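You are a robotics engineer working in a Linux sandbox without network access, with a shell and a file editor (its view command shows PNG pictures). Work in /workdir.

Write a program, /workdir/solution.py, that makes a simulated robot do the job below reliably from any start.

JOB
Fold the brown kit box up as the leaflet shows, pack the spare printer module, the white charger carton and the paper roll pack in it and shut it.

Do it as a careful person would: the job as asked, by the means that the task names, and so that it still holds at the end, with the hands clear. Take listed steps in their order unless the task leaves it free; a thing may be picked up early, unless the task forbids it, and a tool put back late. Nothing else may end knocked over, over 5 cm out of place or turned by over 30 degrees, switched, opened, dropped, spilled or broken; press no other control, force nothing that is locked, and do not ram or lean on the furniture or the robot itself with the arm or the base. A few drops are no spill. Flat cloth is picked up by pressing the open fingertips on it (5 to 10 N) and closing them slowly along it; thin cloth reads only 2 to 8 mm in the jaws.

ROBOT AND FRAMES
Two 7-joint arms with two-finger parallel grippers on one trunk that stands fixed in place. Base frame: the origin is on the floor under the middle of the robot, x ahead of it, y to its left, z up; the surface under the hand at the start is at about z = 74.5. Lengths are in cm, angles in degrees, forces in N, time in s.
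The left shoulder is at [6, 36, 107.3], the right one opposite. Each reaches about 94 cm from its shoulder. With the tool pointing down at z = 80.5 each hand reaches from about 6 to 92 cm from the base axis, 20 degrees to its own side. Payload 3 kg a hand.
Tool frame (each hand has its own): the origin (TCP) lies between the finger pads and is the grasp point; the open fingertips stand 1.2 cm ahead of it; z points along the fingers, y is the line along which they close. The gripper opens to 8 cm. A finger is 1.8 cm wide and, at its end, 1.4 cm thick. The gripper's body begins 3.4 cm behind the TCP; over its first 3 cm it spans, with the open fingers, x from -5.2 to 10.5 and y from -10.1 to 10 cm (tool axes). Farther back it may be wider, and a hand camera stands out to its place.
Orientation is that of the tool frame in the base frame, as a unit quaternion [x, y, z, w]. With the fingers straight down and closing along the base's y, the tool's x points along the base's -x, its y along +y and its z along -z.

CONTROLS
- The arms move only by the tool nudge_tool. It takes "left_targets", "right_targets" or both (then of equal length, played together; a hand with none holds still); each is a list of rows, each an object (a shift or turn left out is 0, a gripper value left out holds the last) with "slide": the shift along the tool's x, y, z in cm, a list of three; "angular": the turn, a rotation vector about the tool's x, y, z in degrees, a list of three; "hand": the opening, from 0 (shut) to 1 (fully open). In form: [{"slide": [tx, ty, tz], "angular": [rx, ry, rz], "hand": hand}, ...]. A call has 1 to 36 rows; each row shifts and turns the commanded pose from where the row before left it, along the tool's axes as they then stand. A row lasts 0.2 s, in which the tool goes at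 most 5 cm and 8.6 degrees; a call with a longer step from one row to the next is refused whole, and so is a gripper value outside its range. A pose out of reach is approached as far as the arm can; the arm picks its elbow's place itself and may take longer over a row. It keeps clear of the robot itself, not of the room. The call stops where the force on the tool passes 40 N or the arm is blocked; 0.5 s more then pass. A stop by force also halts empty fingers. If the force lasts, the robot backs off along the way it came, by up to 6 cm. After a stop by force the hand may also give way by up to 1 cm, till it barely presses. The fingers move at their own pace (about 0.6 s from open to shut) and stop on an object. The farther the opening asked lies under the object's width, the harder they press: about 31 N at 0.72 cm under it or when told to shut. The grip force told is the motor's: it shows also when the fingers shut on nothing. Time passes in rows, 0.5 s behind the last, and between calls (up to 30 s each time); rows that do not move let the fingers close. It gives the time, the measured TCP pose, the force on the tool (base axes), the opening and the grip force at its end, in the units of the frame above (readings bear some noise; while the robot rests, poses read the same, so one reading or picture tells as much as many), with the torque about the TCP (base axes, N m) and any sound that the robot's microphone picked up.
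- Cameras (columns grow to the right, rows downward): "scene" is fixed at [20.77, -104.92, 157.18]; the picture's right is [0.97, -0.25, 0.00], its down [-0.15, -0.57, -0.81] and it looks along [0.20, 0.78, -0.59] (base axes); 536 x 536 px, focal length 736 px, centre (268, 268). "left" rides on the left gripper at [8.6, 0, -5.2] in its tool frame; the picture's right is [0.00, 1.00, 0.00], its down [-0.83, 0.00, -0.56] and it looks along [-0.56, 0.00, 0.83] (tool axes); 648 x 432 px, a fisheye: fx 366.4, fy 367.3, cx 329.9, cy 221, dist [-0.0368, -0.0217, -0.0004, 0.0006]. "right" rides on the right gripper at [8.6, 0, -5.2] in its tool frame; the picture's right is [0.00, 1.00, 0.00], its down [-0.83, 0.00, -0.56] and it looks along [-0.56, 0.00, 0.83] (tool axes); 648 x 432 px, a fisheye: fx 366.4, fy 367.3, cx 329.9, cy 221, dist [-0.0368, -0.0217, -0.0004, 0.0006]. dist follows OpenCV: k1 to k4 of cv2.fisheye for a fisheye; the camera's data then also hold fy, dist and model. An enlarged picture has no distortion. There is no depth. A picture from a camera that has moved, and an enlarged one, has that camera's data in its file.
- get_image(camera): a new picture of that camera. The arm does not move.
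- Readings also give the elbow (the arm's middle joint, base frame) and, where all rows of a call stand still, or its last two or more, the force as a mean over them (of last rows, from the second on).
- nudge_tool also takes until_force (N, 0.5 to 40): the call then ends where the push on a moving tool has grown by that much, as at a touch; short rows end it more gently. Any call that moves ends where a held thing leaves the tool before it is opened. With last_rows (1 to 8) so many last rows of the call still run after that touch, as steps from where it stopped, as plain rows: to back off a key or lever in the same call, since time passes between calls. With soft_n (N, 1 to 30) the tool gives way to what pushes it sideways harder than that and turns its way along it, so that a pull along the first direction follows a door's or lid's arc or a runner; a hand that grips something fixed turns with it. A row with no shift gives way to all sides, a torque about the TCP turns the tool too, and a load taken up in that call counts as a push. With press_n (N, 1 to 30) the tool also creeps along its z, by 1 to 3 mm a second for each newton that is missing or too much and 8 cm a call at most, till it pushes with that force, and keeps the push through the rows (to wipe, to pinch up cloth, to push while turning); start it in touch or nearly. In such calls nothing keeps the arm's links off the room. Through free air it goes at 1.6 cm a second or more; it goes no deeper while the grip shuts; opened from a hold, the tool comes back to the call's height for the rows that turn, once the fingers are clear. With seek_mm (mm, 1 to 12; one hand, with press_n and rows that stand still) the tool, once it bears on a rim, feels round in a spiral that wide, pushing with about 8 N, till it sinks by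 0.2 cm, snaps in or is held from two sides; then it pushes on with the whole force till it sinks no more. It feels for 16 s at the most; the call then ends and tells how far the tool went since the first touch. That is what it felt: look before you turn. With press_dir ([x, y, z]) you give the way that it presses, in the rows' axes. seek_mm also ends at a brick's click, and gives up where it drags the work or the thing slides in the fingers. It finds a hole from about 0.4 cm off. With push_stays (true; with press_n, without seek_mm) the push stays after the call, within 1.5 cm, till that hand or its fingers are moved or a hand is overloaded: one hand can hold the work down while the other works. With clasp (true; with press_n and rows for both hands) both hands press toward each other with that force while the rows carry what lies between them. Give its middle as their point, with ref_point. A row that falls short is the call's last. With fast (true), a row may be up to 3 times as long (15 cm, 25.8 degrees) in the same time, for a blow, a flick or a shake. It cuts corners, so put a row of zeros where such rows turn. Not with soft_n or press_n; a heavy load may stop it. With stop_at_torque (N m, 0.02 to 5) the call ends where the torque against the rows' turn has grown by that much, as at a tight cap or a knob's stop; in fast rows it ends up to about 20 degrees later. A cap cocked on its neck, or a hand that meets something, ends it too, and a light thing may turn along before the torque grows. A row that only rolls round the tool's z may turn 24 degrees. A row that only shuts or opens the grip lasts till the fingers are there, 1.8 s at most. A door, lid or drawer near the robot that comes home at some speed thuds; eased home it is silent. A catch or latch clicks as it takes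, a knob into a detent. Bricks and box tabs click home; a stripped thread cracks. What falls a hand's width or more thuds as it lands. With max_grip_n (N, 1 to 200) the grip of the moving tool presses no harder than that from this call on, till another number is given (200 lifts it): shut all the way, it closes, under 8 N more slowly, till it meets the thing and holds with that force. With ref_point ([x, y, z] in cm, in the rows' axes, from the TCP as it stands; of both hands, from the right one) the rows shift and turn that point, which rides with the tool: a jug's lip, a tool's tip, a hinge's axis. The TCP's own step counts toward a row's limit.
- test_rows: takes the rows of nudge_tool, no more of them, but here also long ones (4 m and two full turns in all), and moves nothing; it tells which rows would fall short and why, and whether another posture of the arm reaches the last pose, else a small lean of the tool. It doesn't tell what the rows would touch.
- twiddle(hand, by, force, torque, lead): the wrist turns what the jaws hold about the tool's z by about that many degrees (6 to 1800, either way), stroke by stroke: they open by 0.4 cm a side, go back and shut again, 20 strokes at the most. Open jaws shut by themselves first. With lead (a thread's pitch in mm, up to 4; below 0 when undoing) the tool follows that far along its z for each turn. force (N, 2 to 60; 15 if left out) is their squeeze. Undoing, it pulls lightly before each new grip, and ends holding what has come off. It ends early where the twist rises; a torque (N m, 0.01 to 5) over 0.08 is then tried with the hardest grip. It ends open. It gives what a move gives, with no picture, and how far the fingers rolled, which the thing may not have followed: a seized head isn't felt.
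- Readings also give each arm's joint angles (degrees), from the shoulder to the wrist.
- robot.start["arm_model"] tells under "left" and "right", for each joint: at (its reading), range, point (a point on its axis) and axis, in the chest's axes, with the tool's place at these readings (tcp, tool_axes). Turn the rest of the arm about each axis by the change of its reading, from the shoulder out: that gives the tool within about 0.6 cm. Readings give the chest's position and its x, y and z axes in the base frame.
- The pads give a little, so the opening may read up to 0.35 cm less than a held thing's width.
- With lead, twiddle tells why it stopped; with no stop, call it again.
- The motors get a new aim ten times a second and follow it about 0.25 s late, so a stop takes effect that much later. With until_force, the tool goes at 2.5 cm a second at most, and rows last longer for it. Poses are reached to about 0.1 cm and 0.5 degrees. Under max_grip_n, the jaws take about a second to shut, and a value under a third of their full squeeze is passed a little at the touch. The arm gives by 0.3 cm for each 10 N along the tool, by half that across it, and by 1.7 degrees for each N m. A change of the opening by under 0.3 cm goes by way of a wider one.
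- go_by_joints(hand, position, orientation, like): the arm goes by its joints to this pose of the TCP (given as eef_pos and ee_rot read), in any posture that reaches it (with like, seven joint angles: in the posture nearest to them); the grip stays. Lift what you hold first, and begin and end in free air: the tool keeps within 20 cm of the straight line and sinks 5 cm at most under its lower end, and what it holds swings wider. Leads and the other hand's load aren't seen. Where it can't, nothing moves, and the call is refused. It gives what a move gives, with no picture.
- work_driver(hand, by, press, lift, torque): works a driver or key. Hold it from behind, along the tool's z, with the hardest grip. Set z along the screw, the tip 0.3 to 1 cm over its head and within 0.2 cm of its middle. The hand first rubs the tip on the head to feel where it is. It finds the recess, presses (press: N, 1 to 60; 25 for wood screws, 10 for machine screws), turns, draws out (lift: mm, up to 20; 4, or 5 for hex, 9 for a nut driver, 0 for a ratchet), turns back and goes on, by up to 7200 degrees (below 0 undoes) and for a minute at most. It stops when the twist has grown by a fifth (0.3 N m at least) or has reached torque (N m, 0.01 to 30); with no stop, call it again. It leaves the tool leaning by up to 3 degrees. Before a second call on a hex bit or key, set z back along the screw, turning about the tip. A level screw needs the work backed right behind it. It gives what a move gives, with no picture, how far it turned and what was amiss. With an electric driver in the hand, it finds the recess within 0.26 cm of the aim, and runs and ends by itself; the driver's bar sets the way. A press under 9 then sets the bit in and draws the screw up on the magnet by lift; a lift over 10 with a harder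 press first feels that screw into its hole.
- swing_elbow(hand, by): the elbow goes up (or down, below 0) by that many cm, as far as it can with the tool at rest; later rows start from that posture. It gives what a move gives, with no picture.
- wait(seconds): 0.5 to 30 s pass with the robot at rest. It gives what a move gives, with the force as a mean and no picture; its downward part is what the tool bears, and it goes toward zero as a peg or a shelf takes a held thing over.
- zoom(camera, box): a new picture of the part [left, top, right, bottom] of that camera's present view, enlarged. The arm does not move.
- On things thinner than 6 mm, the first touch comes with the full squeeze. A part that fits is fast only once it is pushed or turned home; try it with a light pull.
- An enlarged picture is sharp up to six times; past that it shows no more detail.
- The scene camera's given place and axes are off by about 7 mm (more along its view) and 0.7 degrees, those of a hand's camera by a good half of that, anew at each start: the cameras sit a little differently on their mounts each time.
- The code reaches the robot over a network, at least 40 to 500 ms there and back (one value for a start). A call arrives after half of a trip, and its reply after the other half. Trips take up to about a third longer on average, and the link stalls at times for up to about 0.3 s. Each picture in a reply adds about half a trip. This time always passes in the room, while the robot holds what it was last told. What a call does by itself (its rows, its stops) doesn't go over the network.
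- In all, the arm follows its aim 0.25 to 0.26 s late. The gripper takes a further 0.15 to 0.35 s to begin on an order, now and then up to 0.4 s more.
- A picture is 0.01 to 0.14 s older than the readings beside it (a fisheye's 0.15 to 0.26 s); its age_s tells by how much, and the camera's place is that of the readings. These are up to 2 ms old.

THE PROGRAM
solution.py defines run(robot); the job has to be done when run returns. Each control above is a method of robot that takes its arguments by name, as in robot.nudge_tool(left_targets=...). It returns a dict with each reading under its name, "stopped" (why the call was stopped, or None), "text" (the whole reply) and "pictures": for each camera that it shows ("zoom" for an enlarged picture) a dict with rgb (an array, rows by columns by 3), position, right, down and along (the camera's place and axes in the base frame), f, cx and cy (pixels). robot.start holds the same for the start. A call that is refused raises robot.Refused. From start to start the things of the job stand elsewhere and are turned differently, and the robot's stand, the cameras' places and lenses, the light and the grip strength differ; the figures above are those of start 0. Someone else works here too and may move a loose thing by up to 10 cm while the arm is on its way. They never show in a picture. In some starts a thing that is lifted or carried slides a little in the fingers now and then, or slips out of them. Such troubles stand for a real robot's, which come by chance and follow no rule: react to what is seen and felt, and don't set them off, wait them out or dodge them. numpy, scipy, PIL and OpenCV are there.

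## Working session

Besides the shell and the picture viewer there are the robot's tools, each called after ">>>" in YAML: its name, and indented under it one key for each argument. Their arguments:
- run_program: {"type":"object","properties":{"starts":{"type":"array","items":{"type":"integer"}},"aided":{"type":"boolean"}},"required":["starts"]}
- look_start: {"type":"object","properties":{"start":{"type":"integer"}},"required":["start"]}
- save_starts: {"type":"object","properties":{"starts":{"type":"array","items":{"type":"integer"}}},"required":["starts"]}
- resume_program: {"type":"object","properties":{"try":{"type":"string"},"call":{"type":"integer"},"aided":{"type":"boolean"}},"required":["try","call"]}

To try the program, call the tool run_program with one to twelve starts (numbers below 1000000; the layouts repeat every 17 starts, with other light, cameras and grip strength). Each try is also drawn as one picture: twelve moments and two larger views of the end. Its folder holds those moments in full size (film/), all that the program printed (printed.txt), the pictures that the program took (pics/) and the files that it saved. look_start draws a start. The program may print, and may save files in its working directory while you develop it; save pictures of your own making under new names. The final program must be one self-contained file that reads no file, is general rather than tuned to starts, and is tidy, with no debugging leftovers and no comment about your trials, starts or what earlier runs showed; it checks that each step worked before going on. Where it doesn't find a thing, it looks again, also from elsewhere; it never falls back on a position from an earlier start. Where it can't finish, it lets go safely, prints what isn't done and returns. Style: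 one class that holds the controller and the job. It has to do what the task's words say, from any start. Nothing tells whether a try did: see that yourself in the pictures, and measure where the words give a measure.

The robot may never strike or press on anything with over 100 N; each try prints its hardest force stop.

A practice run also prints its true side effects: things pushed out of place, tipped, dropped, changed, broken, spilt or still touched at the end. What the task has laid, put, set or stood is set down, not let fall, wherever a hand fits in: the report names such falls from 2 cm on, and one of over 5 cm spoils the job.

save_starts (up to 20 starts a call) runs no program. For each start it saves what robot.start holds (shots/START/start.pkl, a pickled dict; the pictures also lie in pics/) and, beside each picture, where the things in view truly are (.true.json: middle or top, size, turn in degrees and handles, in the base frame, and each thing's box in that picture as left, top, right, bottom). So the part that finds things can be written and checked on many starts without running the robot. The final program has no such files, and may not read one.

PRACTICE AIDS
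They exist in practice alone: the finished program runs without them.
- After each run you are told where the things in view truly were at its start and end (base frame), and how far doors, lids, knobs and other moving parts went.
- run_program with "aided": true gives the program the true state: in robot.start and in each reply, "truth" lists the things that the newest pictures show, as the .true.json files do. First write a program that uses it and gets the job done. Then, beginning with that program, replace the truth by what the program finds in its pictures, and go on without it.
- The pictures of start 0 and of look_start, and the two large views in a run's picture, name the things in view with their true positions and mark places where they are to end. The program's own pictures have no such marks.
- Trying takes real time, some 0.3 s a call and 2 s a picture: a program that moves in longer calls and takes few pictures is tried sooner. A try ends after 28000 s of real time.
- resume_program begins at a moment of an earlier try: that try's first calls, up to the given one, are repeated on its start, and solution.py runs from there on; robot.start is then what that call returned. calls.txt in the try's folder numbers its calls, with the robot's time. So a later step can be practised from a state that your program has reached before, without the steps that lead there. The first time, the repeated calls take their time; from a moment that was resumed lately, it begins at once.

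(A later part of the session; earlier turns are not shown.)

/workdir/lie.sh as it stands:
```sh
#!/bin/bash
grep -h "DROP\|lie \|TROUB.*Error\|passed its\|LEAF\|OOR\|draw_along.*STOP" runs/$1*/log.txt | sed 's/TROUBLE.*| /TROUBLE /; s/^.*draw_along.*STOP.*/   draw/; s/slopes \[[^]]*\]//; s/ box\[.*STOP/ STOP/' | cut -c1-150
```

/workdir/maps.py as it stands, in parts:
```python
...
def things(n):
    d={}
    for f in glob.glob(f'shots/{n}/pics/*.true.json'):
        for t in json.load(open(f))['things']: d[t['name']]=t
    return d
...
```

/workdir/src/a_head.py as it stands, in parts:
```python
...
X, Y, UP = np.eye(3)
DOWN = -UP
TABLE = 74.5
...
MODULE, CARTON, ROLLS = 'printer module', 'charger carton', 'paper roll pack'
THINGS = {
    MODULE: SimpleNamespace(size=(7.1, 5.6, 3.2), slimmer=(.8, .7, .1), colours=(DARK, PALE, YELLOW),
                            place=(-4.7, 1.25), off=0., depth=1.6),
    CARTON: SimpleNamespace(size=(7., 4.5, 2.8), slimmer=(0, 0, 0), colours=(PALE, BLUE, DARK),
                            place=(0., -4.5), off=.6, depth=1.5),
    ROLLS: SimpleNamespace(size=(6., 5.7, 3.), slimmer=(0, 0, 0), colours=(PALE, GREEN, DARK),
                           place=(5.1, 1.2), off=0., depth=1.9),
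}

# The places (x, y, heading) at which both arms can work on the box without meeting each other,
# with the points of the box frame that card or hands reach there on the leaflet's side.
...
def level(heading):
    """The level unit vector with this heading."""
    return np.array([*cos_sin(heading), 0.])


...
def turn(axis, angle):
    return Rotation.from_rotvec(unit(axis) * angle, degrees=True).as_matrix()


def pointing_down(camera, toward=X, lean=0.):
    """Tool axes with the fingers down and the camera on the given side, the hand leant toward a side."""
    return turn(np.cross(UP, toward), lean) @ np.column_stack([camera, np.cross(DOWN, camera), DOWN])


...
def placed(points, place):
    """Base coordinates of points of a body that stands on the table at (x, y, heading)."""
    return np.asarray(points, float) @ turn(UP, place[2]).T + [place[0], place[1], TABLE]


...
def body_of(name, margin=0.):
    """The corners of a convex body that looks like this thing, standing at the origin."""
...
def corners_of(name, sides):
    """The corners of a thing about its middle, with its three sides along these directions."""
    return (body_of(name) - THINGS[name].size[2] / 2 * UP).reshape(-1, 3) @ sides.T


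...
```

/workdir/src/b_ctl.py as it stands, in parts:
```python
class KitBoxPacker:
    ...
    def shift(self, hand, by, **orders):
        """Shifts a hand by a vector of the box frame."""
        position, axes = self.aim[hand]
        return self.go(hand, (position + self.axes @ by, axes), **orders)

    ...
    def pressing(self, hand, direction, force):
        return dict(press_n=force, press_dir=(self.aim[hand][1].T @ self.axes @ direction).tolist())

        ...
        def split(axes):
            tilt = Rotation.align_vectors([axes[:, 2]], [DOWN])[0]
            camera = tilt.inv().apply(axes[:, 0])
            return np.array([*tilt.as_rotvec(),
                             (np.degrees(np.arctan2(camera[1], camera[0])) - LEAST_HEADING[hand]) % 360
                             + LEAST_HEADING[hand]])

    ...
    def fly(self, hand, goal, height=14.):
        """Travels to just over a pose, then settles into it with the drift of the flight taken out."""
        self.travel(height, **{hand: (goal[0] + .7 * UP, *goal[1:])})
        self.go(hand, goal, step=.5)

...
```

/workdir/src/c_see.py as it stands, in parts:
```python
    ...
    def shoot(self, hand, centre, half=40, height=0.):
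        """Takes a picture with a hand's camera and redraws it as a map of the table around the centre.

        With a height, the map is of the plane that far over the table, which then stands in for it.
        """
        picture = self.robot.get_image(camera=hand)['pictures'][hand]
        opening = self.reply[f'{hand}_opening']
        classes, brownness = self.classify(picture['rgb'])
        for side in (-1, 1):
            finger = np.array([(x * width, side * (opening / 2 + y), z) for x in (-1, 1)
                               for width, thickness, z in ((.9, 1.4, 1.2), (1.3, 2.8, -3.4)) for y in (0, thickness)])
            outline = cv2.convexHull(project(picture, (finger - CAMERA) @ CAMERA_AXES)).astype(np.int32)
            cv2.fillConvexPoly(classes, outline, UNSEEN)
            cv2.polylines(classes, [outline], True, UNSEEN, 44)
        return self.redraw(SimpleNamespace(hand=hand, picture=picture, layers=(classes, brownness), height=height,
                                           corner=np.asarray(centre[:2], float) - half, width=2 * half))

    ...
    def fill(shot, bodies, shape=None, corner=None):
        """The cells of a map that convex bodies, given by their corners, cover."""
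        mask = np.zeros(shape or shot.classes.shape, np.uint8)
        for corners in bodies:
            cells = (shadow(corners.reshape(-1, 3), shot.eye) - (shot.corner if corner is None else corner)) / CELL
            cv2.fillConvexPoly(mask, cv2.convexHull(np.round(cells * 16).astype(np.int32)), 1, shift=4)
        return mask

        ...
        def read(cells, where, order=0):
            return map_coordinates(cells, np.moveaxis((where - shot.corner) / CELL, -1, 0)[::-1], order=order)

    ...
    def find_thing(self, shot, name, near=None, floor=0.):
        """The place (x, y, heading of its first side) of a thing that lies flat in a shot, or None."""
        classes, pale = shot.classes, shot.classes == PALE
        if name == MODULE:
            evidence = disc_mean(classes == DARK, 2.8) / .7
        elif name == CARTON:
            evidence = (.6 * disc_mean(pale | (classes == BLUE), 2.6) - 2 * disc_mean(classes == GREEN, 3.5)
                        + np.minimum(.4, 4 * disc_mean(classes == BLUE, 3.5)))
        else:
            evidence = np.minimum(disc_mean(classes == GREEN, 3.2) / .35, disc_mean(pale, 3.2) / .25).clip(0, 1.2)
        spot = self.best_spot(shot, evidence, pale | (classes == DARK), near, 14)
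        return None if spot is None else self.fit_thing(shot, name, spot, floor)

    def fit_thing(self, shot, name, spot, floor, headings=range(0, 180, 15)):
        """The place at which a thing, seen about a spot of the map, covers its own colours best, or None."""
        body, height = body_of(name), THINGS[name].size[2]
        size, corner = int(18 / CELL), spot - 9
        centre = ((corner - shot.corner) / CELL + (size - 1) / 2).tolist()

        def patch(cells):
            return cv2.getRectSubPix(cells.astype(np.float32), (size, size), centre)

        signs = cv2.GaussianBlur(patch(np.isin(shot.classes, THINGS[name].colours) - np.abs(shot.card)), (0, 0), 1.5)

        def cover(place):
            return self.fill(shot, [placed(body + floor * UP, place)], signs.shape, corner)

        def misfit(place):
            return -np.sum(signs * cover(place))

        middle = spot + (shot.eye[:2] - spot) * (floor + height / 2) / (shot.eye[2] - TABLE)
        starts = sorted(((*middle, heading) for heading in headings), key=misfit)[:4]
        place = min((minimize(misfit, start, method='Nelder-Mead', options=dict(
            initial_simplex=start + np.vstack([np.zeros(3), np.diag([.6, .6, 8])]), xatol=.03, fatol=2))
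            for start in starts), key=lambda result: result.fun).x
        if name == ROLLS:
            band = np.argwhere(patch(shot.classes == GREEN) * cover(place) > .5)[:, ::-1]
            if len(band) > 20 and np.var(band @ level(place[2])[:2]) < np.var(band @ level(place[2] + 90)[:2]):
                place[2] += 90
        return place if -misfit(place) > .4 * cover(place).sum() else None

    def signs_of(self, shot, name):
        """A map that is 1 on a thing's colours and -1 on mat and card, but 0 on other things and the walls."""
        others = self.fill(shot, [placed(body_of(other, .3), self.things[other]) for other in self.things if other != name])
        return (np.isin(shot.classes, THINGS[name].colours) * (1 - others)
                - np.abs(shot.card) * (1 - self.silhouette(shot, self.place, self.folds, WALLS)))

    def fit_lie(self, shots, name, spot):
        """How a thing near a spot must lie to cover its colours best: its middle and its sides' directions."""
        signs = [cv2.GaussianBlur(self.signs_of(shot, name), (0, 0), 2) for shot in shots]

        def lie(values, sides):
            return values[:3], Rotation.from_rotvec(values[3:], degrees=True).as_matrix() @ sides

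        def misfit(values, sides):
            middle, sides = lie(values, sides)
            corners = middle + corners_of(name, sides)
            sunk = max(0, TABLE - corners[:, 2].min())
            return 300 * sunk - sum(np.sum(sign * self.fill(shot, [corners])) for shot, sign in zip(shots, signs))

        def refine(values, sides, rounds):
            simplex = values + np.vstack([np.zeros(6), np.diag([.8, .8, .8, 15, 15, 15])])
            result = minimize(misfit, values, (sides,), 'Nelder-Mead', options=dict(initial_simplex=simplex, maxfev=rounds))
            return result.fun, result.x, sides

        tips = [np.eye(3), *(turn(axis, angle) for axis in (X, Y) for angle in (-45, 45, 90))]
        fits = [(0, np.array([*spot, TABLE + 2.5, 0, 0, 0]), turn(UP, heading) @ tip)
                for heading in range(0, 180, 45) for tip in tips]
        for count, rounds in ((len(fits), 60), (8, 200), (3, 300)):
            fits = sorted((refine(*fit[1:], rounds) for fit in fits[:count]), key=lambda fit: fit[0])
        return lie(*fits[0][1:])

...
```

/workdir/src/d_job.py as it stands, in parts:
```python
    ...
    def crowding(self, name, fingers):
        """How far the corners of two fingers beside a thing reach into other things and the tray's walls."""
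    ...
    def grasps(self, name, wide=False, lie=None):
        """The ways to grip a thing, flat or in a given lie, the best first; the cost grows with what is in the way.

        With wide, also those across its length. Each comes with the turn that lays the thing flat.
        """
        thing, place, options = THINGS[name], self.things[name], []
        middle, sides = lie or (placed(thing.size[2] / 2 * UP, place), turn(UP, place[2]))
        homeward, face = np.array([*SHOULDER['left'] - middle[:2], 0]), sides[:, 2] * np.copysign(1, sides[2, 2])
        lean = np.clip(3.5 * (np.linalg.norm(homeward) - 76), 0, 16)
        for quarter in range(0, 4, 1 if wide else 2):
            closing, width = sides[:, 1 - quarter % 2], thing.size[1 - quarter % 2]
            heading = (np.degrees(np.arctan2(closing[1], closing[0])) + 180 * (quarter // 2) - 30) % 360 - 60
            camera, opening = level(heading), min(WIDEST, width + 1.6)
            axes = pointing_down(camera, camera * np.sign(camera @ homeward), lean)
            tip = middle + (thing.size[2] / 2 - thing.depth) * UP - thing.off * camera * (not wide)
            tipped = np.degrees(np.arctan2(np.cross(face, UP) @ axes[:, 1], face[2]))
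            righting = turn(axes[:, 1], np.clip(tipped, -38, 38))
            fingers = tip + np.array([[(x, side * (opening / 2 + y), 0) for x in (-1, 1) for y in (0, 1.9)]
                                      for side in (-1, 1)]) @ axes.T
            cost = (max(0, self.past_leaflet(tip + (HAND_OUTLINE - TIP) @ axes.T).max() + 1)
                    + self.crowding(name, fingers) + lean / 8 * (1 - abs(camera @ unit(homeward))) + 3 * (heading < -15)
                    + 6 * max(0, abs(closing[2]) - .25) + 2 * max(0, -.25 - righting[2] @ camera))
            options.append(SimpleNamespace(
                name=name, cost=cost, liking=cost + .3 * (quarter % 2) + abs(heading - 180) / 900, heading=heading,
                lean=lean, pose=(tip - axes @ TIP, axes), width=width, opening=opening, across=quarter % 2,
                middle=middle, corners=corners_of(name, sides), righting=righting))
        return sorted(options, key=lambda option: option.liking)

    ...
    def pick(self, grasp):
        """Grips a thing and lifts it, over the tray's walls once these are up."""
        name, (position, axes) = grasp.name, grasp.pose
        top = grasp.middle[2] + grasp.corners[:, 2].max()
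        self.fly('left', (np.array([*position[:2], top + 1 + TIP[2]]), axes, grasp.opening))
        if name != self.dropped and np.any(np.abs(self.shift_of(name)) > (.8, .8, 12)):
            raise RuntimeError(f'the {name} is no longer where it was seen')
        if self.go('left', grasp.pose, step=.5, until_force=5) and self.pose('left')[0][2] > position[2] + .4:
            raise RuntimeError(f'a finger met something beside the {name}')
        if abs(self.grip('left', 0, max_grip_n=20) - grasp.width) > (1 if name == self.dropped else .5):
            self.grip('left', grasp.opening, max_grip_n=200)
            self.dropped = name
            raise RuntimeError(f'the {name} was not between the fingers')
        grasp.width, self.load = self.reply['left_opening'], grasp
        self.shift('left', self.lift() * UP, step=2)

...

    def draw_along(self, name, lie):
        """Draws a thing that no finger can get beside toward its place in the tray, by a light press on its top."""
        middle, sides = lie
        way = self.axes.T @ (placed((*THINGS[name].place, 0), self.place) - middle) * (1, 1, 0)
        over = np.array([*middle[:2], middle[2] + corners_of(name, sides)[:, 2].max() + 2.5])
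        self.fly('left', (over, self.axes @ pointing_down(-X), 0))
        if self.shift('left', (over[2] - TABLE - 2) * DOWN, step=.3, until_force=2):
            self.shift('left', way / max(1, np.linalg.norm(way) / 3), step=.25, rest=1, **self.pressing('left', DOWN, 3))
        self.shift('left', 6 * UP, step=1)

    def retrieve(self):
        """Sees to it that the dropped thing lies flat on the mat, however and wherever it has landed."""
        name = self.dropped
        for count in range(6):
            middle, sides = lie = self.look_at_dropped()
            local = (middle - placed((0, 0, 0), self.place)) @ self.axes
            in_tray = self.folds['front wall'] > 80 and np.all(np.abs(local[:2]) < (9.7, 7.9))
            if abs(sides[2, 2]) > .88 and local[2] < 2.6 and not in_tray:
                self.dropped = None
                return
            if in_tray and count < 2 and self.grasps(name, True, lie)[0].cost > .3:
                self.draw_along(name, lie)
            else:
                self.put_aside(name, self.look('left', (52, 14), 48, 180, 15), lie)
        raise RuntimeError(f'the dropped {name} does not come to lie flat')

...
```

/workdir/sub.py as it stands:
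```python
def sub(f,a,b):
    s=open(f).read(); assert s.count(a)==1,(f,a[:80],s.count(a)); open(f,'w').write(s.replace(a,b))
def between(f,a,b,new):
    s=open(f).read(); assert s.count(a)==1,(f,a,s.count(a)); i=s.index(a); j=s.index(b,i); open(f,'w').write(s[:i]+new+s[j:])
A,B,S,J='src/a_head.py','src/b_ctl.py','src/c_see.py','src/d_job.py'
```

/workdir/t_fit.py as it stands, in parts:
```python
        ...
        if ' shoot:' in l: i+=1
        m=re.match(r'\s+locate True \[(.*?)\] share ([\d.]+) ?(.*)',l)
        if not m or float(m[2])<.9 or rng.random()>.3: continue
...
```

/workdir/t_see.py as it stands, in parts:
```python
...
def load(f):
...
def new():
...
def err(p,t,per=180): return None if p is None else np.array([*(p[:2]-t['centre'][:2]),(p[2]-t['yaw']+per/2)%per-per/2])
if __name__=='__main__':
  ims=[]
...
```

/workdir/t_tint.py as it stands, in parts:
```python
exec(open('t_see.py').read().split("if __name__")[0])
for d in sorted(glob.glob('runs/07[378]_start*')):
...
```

```bash
cd /workdir; ./lie.sh 081
```

```text
== DROP printer module (-4.7, 4.5) 0
   lie module [-4.35  4.27  2.68] tilt 19 h 176  cost 0.5 | err [0.2 0.1 0.8] tilt 1 yaw 176 [74.8, 78.1]
   draw
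   lie module [-4.82  1.08  3.1 ] tilt 50 h 179  cost 1.3 | err [ 0.1 -0.5  0.9] tilt 26 yaw 177 [74.0, 79.4]
   draw
   lie module [-4.73  1.2   3.13] tilt 50 h 178  cost 1.4 | err [ 0.1 -0.5  0.9] tilt 26 yaw 177 [74.0, 79.4]
   TROUBLE RuntimeError: a finger met something beside the printer module
   lie module [-4.78  1.25  3.13] tilt 50 h 178  cost 1.3 | err [ 0.  -0.5  0.9] tilt 26 yaw 177 [74.0, 79.4]
   draw
   lie module [-4.48  1.39  3.02] tilt 52 h 178  cost 1.2 | err [ 0.2 -0.4  0.8] tilt 26 yaw 177 [74.0, 79.4]
   draw
   lie module [-4.57  1.    3.08] tilt 50 h 178  cost 1.2 | err [ 0.1 -0.5  0.9] tilt 26 yaw 176 [74.0, 79.4]
   TROUBLE RuntimeError: a finger met something beside the printer module
```

```bash
cd /workdir; cat > t_lie.py <<'EOF'
import pickle
exec(open('t_see.py').read().split("if __name__")[0])
class FakeRobot:
    def get_image(s,camera): return {'pictures':{camera:s.p}}
def cases(run,state):
    st=pickle.load(open(state,'rb'))[0]; out=[]
    lines=open(f'runs/{run}/log.txt').read().split('\n')
    pics=[f for f in sorted(glob.glob(f'runs/{run}/pics/*_[lr]*.png'),key=lambda f:int(f.split('/')[-1].split('_')[0]))]
    pics=pics[-sum(' shoot:' in l for l in lines):]
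    i=0; place=st['place']; things=dict(st['things'])
    for l in lines:
        if ' shoot:' in l: i+=1
        if 'locate True' in l: place=np.array(re.findall(r'\[(.*?)\]',l)[0].split(),float)
        if l.startswith('   find') and 'None' not in l: things[l[8:l.index(' [')]]=np.array(re.findall(r'\[(.*?)\]',l)[0].split(),float)
        if l.startswith('   lie'):
            a=[np.array(x.replace(',',' ').split(),float) for x in re.findall(r'\[(.*?)\]',l)]
            name=[n for n in THINGS if n[-6:].strip() in l[:15]][0]
            k=new(); k.__dict__.update(st); k.place=place; k.things=dict(things); k.robot=FakeRobot(); k.reply={'left_opening':8}
            c=placed(a[0],place)-a[2]; shots=[]
            for f in pics[i-3:i]:
                k.robot.p=load(f); shots.append(k.shoot('left',c,14))
            out.append(SimpleNamespace(k=k,name=name,c=c,tilt=float(re.findall(r'tilt (\d+)',l)[1]),yaw=float(re.findall(r'yaw (\d+)',l)[0]),shots=shots,pics=pics[i-3:i]))
    return out
if __name__=='__main__':
    S='runs/078_start43/state_275.pkl'
    C=cases('080_start43',S)[:3]+cases('081_start43',S)[:2]
    for c in C: c.signs=[cv2.GaussianBlur(c.k.signs_of(s,MODULE),(0,0),1.5) for s in c.shots]
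    def hull(v): return np.array([(x,y,z) for x in v[12:14] for y,z in v[:12].reshape(6,2)])
    def score(c,v,R): return sum(np.sum(sg*c.k.fill(s,[c.c+hull(v)@R.T])) for s,sg in zip(c.shots,c.signs))
    v=np.array([-2.6,1.2, 2.6,1.5, 2.6,0, 1.3,-1.6, -1.05,-1.6, -2.6,-.8, -3.2,3.2])
    for it in range(3):
        for c in C: c.R=max((turn(UP,c.yaw+a)@turn(X,s*c.tilt+f) for a in (0,180) for s in (1,-1) for f in ([0] if c.tilt<50 else [0,180])),key=lambda R:score(c,v,R))
        r=minimize(lambda v:-sum(score(c,v,c.R) for c in C),v,method='Nelder-Mead',options=dict(initial_simplex=v+np.vstack([np.zeros(14),.4*np.eye(14)]),maxfev=1500)); v=r.x
        print(r.fun,v,[round(score(c,v,c.R)/sum(np.maximum(s,0).sum() for s in c.signs),2) for c in C])
    for c in C: print(c.tilt,c.yaw,c.R[:,1],c.R[:,2])
EOF
time python3 t_lie.py
```

```text
-37909.1015625 [-2.71  1.39  2.76  1.21  2.42  0.14  0.87 -1.31 -0.16 -1.82 -2.21 -1.09 -3.37  3.32] [np.float32(0.88), np.float32(0.13), np.float32(0.95), np.float32(0.9), np.float32(0.95)]
-38270.921875 [-2.77  1.46  2.7   1.1   2.37  0.2   0.99 -1.29  0.05 -1.79 -2.28 -1.15 -3.25  3.46] [np.float32(0.89), np.float32(0.14), np.float32(0.96), np.float32(0.88), np.float32(0.96)]
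-38539.7109375 [-2.73  1.53  2.71  1.02  2.29  0.57  1.05 -1.17  0.06 -1.54 -2.26 -1.19 -3.22  3.5 ] [np.float32(0.91), np.float32(0.14), np.float32(0.96), np.float32(0.9), np.float32(0.96)]
63.0 177.0 [ 0.02  0.45 -0.89] [0.05 0.89 0.45]
0.0 2.0 [-0.03  1.    0.  ] [0. 0. 1.]
26.0 177.0 [0.05 0.9  0.44] [-0.02 -0.44  0.9 ]
1.0 176.0 [0.07 1.   0.02] [-0.   -0.02  1.  ]
26.0 177.0 [0.05 0.9  0.44] [-0.02 -0.44  0.9 ]
real	0m5.603s
user	0m5.389s
sys	0m0.320s
```

```bash
cd /workdir; cat > /tmp/p.py <<'EOF'
exec(open('sub.py').read())
sub(A,'''    return (body_of(name) - THINGS[name].size[2] / 2 * UP).reshape(-1, 3) @ sides.T''',
'''    if name == MODULE:
        return np.array([(x, y, z) for x in (-3.35, 3.35) for y, z in MODULE_SECTION]) @ sides.T
    return (body_of(name) - THINGS[name].size[2] / 2 * UP).reshape(-1, 3) @ sides.T''')
sub(A,'''depth=1.9),
}
''','''depth=1.9),
}
MODULE_SECTION = [(-2.75, 1.55), (2.7, 1.1), (.8, -1.5), (-2.25, -1.25)]
''')
sub(S,'''        tips = [np.eye(3), *(turn(axis, angle) for axis in (X, Y) for angle in (-45, 45, 90))]''',
'''        tips = [turn(X, angle) for angle in range(0, 360, 45)] + [turn(Y, angle) for angle in (-45, 45, 90)]''')
sub(S,"for heading in range(0, 180, 45) for tip in tips]","for heading in range(0, 360, 45) for tip in tips]")
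sub(S,"((len(fits), 60), (8, 200), (3, 300))","((len(fits), 50), (16, 200), (4, 300))")
between(J,"    def draw_along(","    def retrieve(",'''    def draw_along(self, name, lie):
        """Draws a thing in the tray to where the fingers can get beside it, by a light press on its top."""
        middle, sides = lie
        corners = middle + corners_of(name, sides)
        way = min((length * level(heading) for length in (1.5, 3) for heading in range(0, 360, 45)), key=lambda way: (
            self.grasps(name, True, (middle + way, sides))[0].cost + self.crowding(name, np.array([corners + way]))))
        over = np.array([*middle[:2], corners[:, 2].max() + 2.5])
        self.fly('left', (over, self.axes @ pointing_down(-X), 0))
        if self.shift('left', (over[2] - TABLE - 2) * DOWN, step=.3, until_force=2):
            self.shift('left', way @ self.axes, step=.25, rest=1, **self.pressing('left', DOWN, 3))
        self.shift('left', 6 * UP, step=1)

''')
sub(J,"6 * max(0, abs(closing[2]) - .25)","4 * max(0, abs(closing[2]) - .35)")
sub(J,"abs(sides[2, 2]) > .88 and local[2] < 2.6","abs(sides[2, 2]) > .94 and local[2] < 2.4")
EOF
python3 /tmp/p.py; cat > t_lie2.py <<'EOF'
exec(open('t_lie.py').read().rsplit("if __name__",1)[0])
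S='runs/078_start43/state_275.pkl'
for c in cases('080_start43',S)[:5]+cases('081_start43',S)[:4]:
    t=time.time(); m,s=c.k.fit_lie(c.shots,c.name,c.c[:2]+[.7,-.6])
    print(c.tilt,c.yaw,'->',m-c.c,'tilt %.0f h %.0f'%(np.degrees(np.arccos(s[2,2])),np.degrees(np.arctan2(s[1,0],s[0,0]))%180),s[2],'%.1fs'%(time.time()-t))
EOF
python3 t_lie2.py
```

```text
63.0 177.0 -> [ 0.13 -0.13  0.19] tilt 64 h 176 [-0.02 -0.9   0.43] 1.3s
0.0 2.0 -> [ 0.22 -0.01 -0.05] tilt 2 h 2 [-0.02 -0.02  1.  ] 1.3s
26.0 177.0 -> [0.1  0.05 0.06] tilt 28 h 178 [-0.05  0.46  0.88] 1.2s
26.0 177.0 -> [0.11 0.05 0.07] tilt 28 h 177 [-0.04  0.47  0.88] 1.2s
26.0 177.0 -> [0.06 0.05 0.19] tilt 30 h 178 [-0.    0.5   0.87] 1.2s
1.0 176.0 -> [0.16 0.21 0.39] tilt 14 h 177 [-0.12  0.21  0.97] 1.3s
26.0 177.0 -> [0.03 0.   0.1 ] tilt 28 h 177 [-0.04  0.47  0.88] 1.3s
26.0 177.0 -> [0.03 0.01 0.18] tilt 28 h 178 [-0.08  0.46  0.89] 1.3s
26.0 177.0 -> [-0.   -0.01  0.04] tilt 26 h 177 [-0.04  0.43  0.9 ] 1.1s
```

```bash
cd /workdir && wc -l src/*.py && cat x1.py && cat x.sh mk.sh lie.sh rep.sh
```

```text
  196 src/a_head.py
  206 src/b_ctl.py
  321 src/c_see.py
  818 src/d_job.py
   88 src/dev.py
 1629 total
def drop(job,name,where,lean=0,heading=180):
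    job.robot.log.write(f'== DROP {name} {where} {lean}\n')
    job.look_at_thing(name); g=job.grasps(name)[0]; job.pick(g)
    z=job.where('left')[2]
    job.travel(0.,left=job.put(pointing_down(level(heading),level(heading),-lean),np.zeros(3),(*where,z-(3 if lean else 0))))
    try: job.grip('left',8)
    except RuntimeError: pass
    job.recover(())
    n=job.robot.n
    ok=False
    for _ in range(2):
        try: job.retrieve(); ok=True; break
        except RuntimeError as e: print(e); job.recover(())
    print(name,where,lean,ok,job.robot.n-n)
    return ok
def exp(job):
    job.release(); job.look_at_box()
    for name,cases in PLAN:
        for case in cases:
            if not drop(job,name,*case): return
        job.attempt('pack',job.pack,(name,),())
PLAN=[(MODULE,[((-4.7,4.5),),((0,17),60)]),(CARTON,[((0,6.5),),((0,1),)]),(ROLLS,[((5,7),),((3,2),)])]
#!/bin/bash
# ./x.sh RUN CALL file : dev build whose job is the function exp(job) of the file
./mk.sh $1 $2; cat $3 >> solution.py; cat >> solution.py <<'F'
def run(robot):
    global FIRST
    spy=Spy(robot); job=spy.owner=Dev(spy)
    state,FIRST=pickle.loads(base64.b64decode(STATE)); job.__dict__.update(state)
    exp(job)
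F
#!/bin/bash
# ./mk.sh final | ./mk.sh [run call] ; env STOP, V
cd /workdir; cat src/a_head.py src/b_ctl.py src/c_see.py src/d_job.py > solution.py
if [ "$1" != final ]; then
  if [ -n "$1" ]; then S=$(base64 -w0 runs/$1/state_$2.pkl); else S=""; fi
  echo "STATE='$S'; OFFSET=${2:-0}; STOP='$STOP'; VERBOSE=${V:-0}" >> solution.py; cat src/dev.py >> solution.py
fi
python3 -c "import ast;ast.parse(open('solution.py').read())"
#!/bin/bash
grep -h "DROP\|lie \|TROUB.*Error\|passed its\|LEAF\|OOR\|draw_along.*STOP" runs/$1*/log.txt | sed 's/TROUBLE.*| /TROUBLE /; s/^.*draw_along.*STOP.*/   draw/; s/slopes \[[^]]*\]//; s/ box\[.*STOP/ STOP/' | cut -c1-150
#!/bin/bash
# ./rep.sh RUN : notable lines of each start of a run
for d in runs/$1_start*; do echo "--- $d"; grep -h 'passed its limit\|blocked\|!!LEAF\|OOR\|MOVED\|locate False\|TROUBLE\|left the tool\|FAILED' $d/log.txt | sed -e 's/ [lr]\[[^]]*\] F\[[^]]*\] o[0-9.]*//g; s/ [a-z]*=-\?[0-9]*//g; s/:[0-9]*<\([a-z_]*\):[0-9]*/<\1/; s/STOP stopped in row \([0-9]*\) (\([lr]\)[a-z]* hand): the force on the tool passed its limit at \([0-9]*\) N[^!M]*/FS\2\3 /; s/STOP stopped[^!M]*/touch /; s/  */ /g; s/box\[[^]]*\] -\?[0-9]*//' | cut -c1-${W:-130}; done
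```

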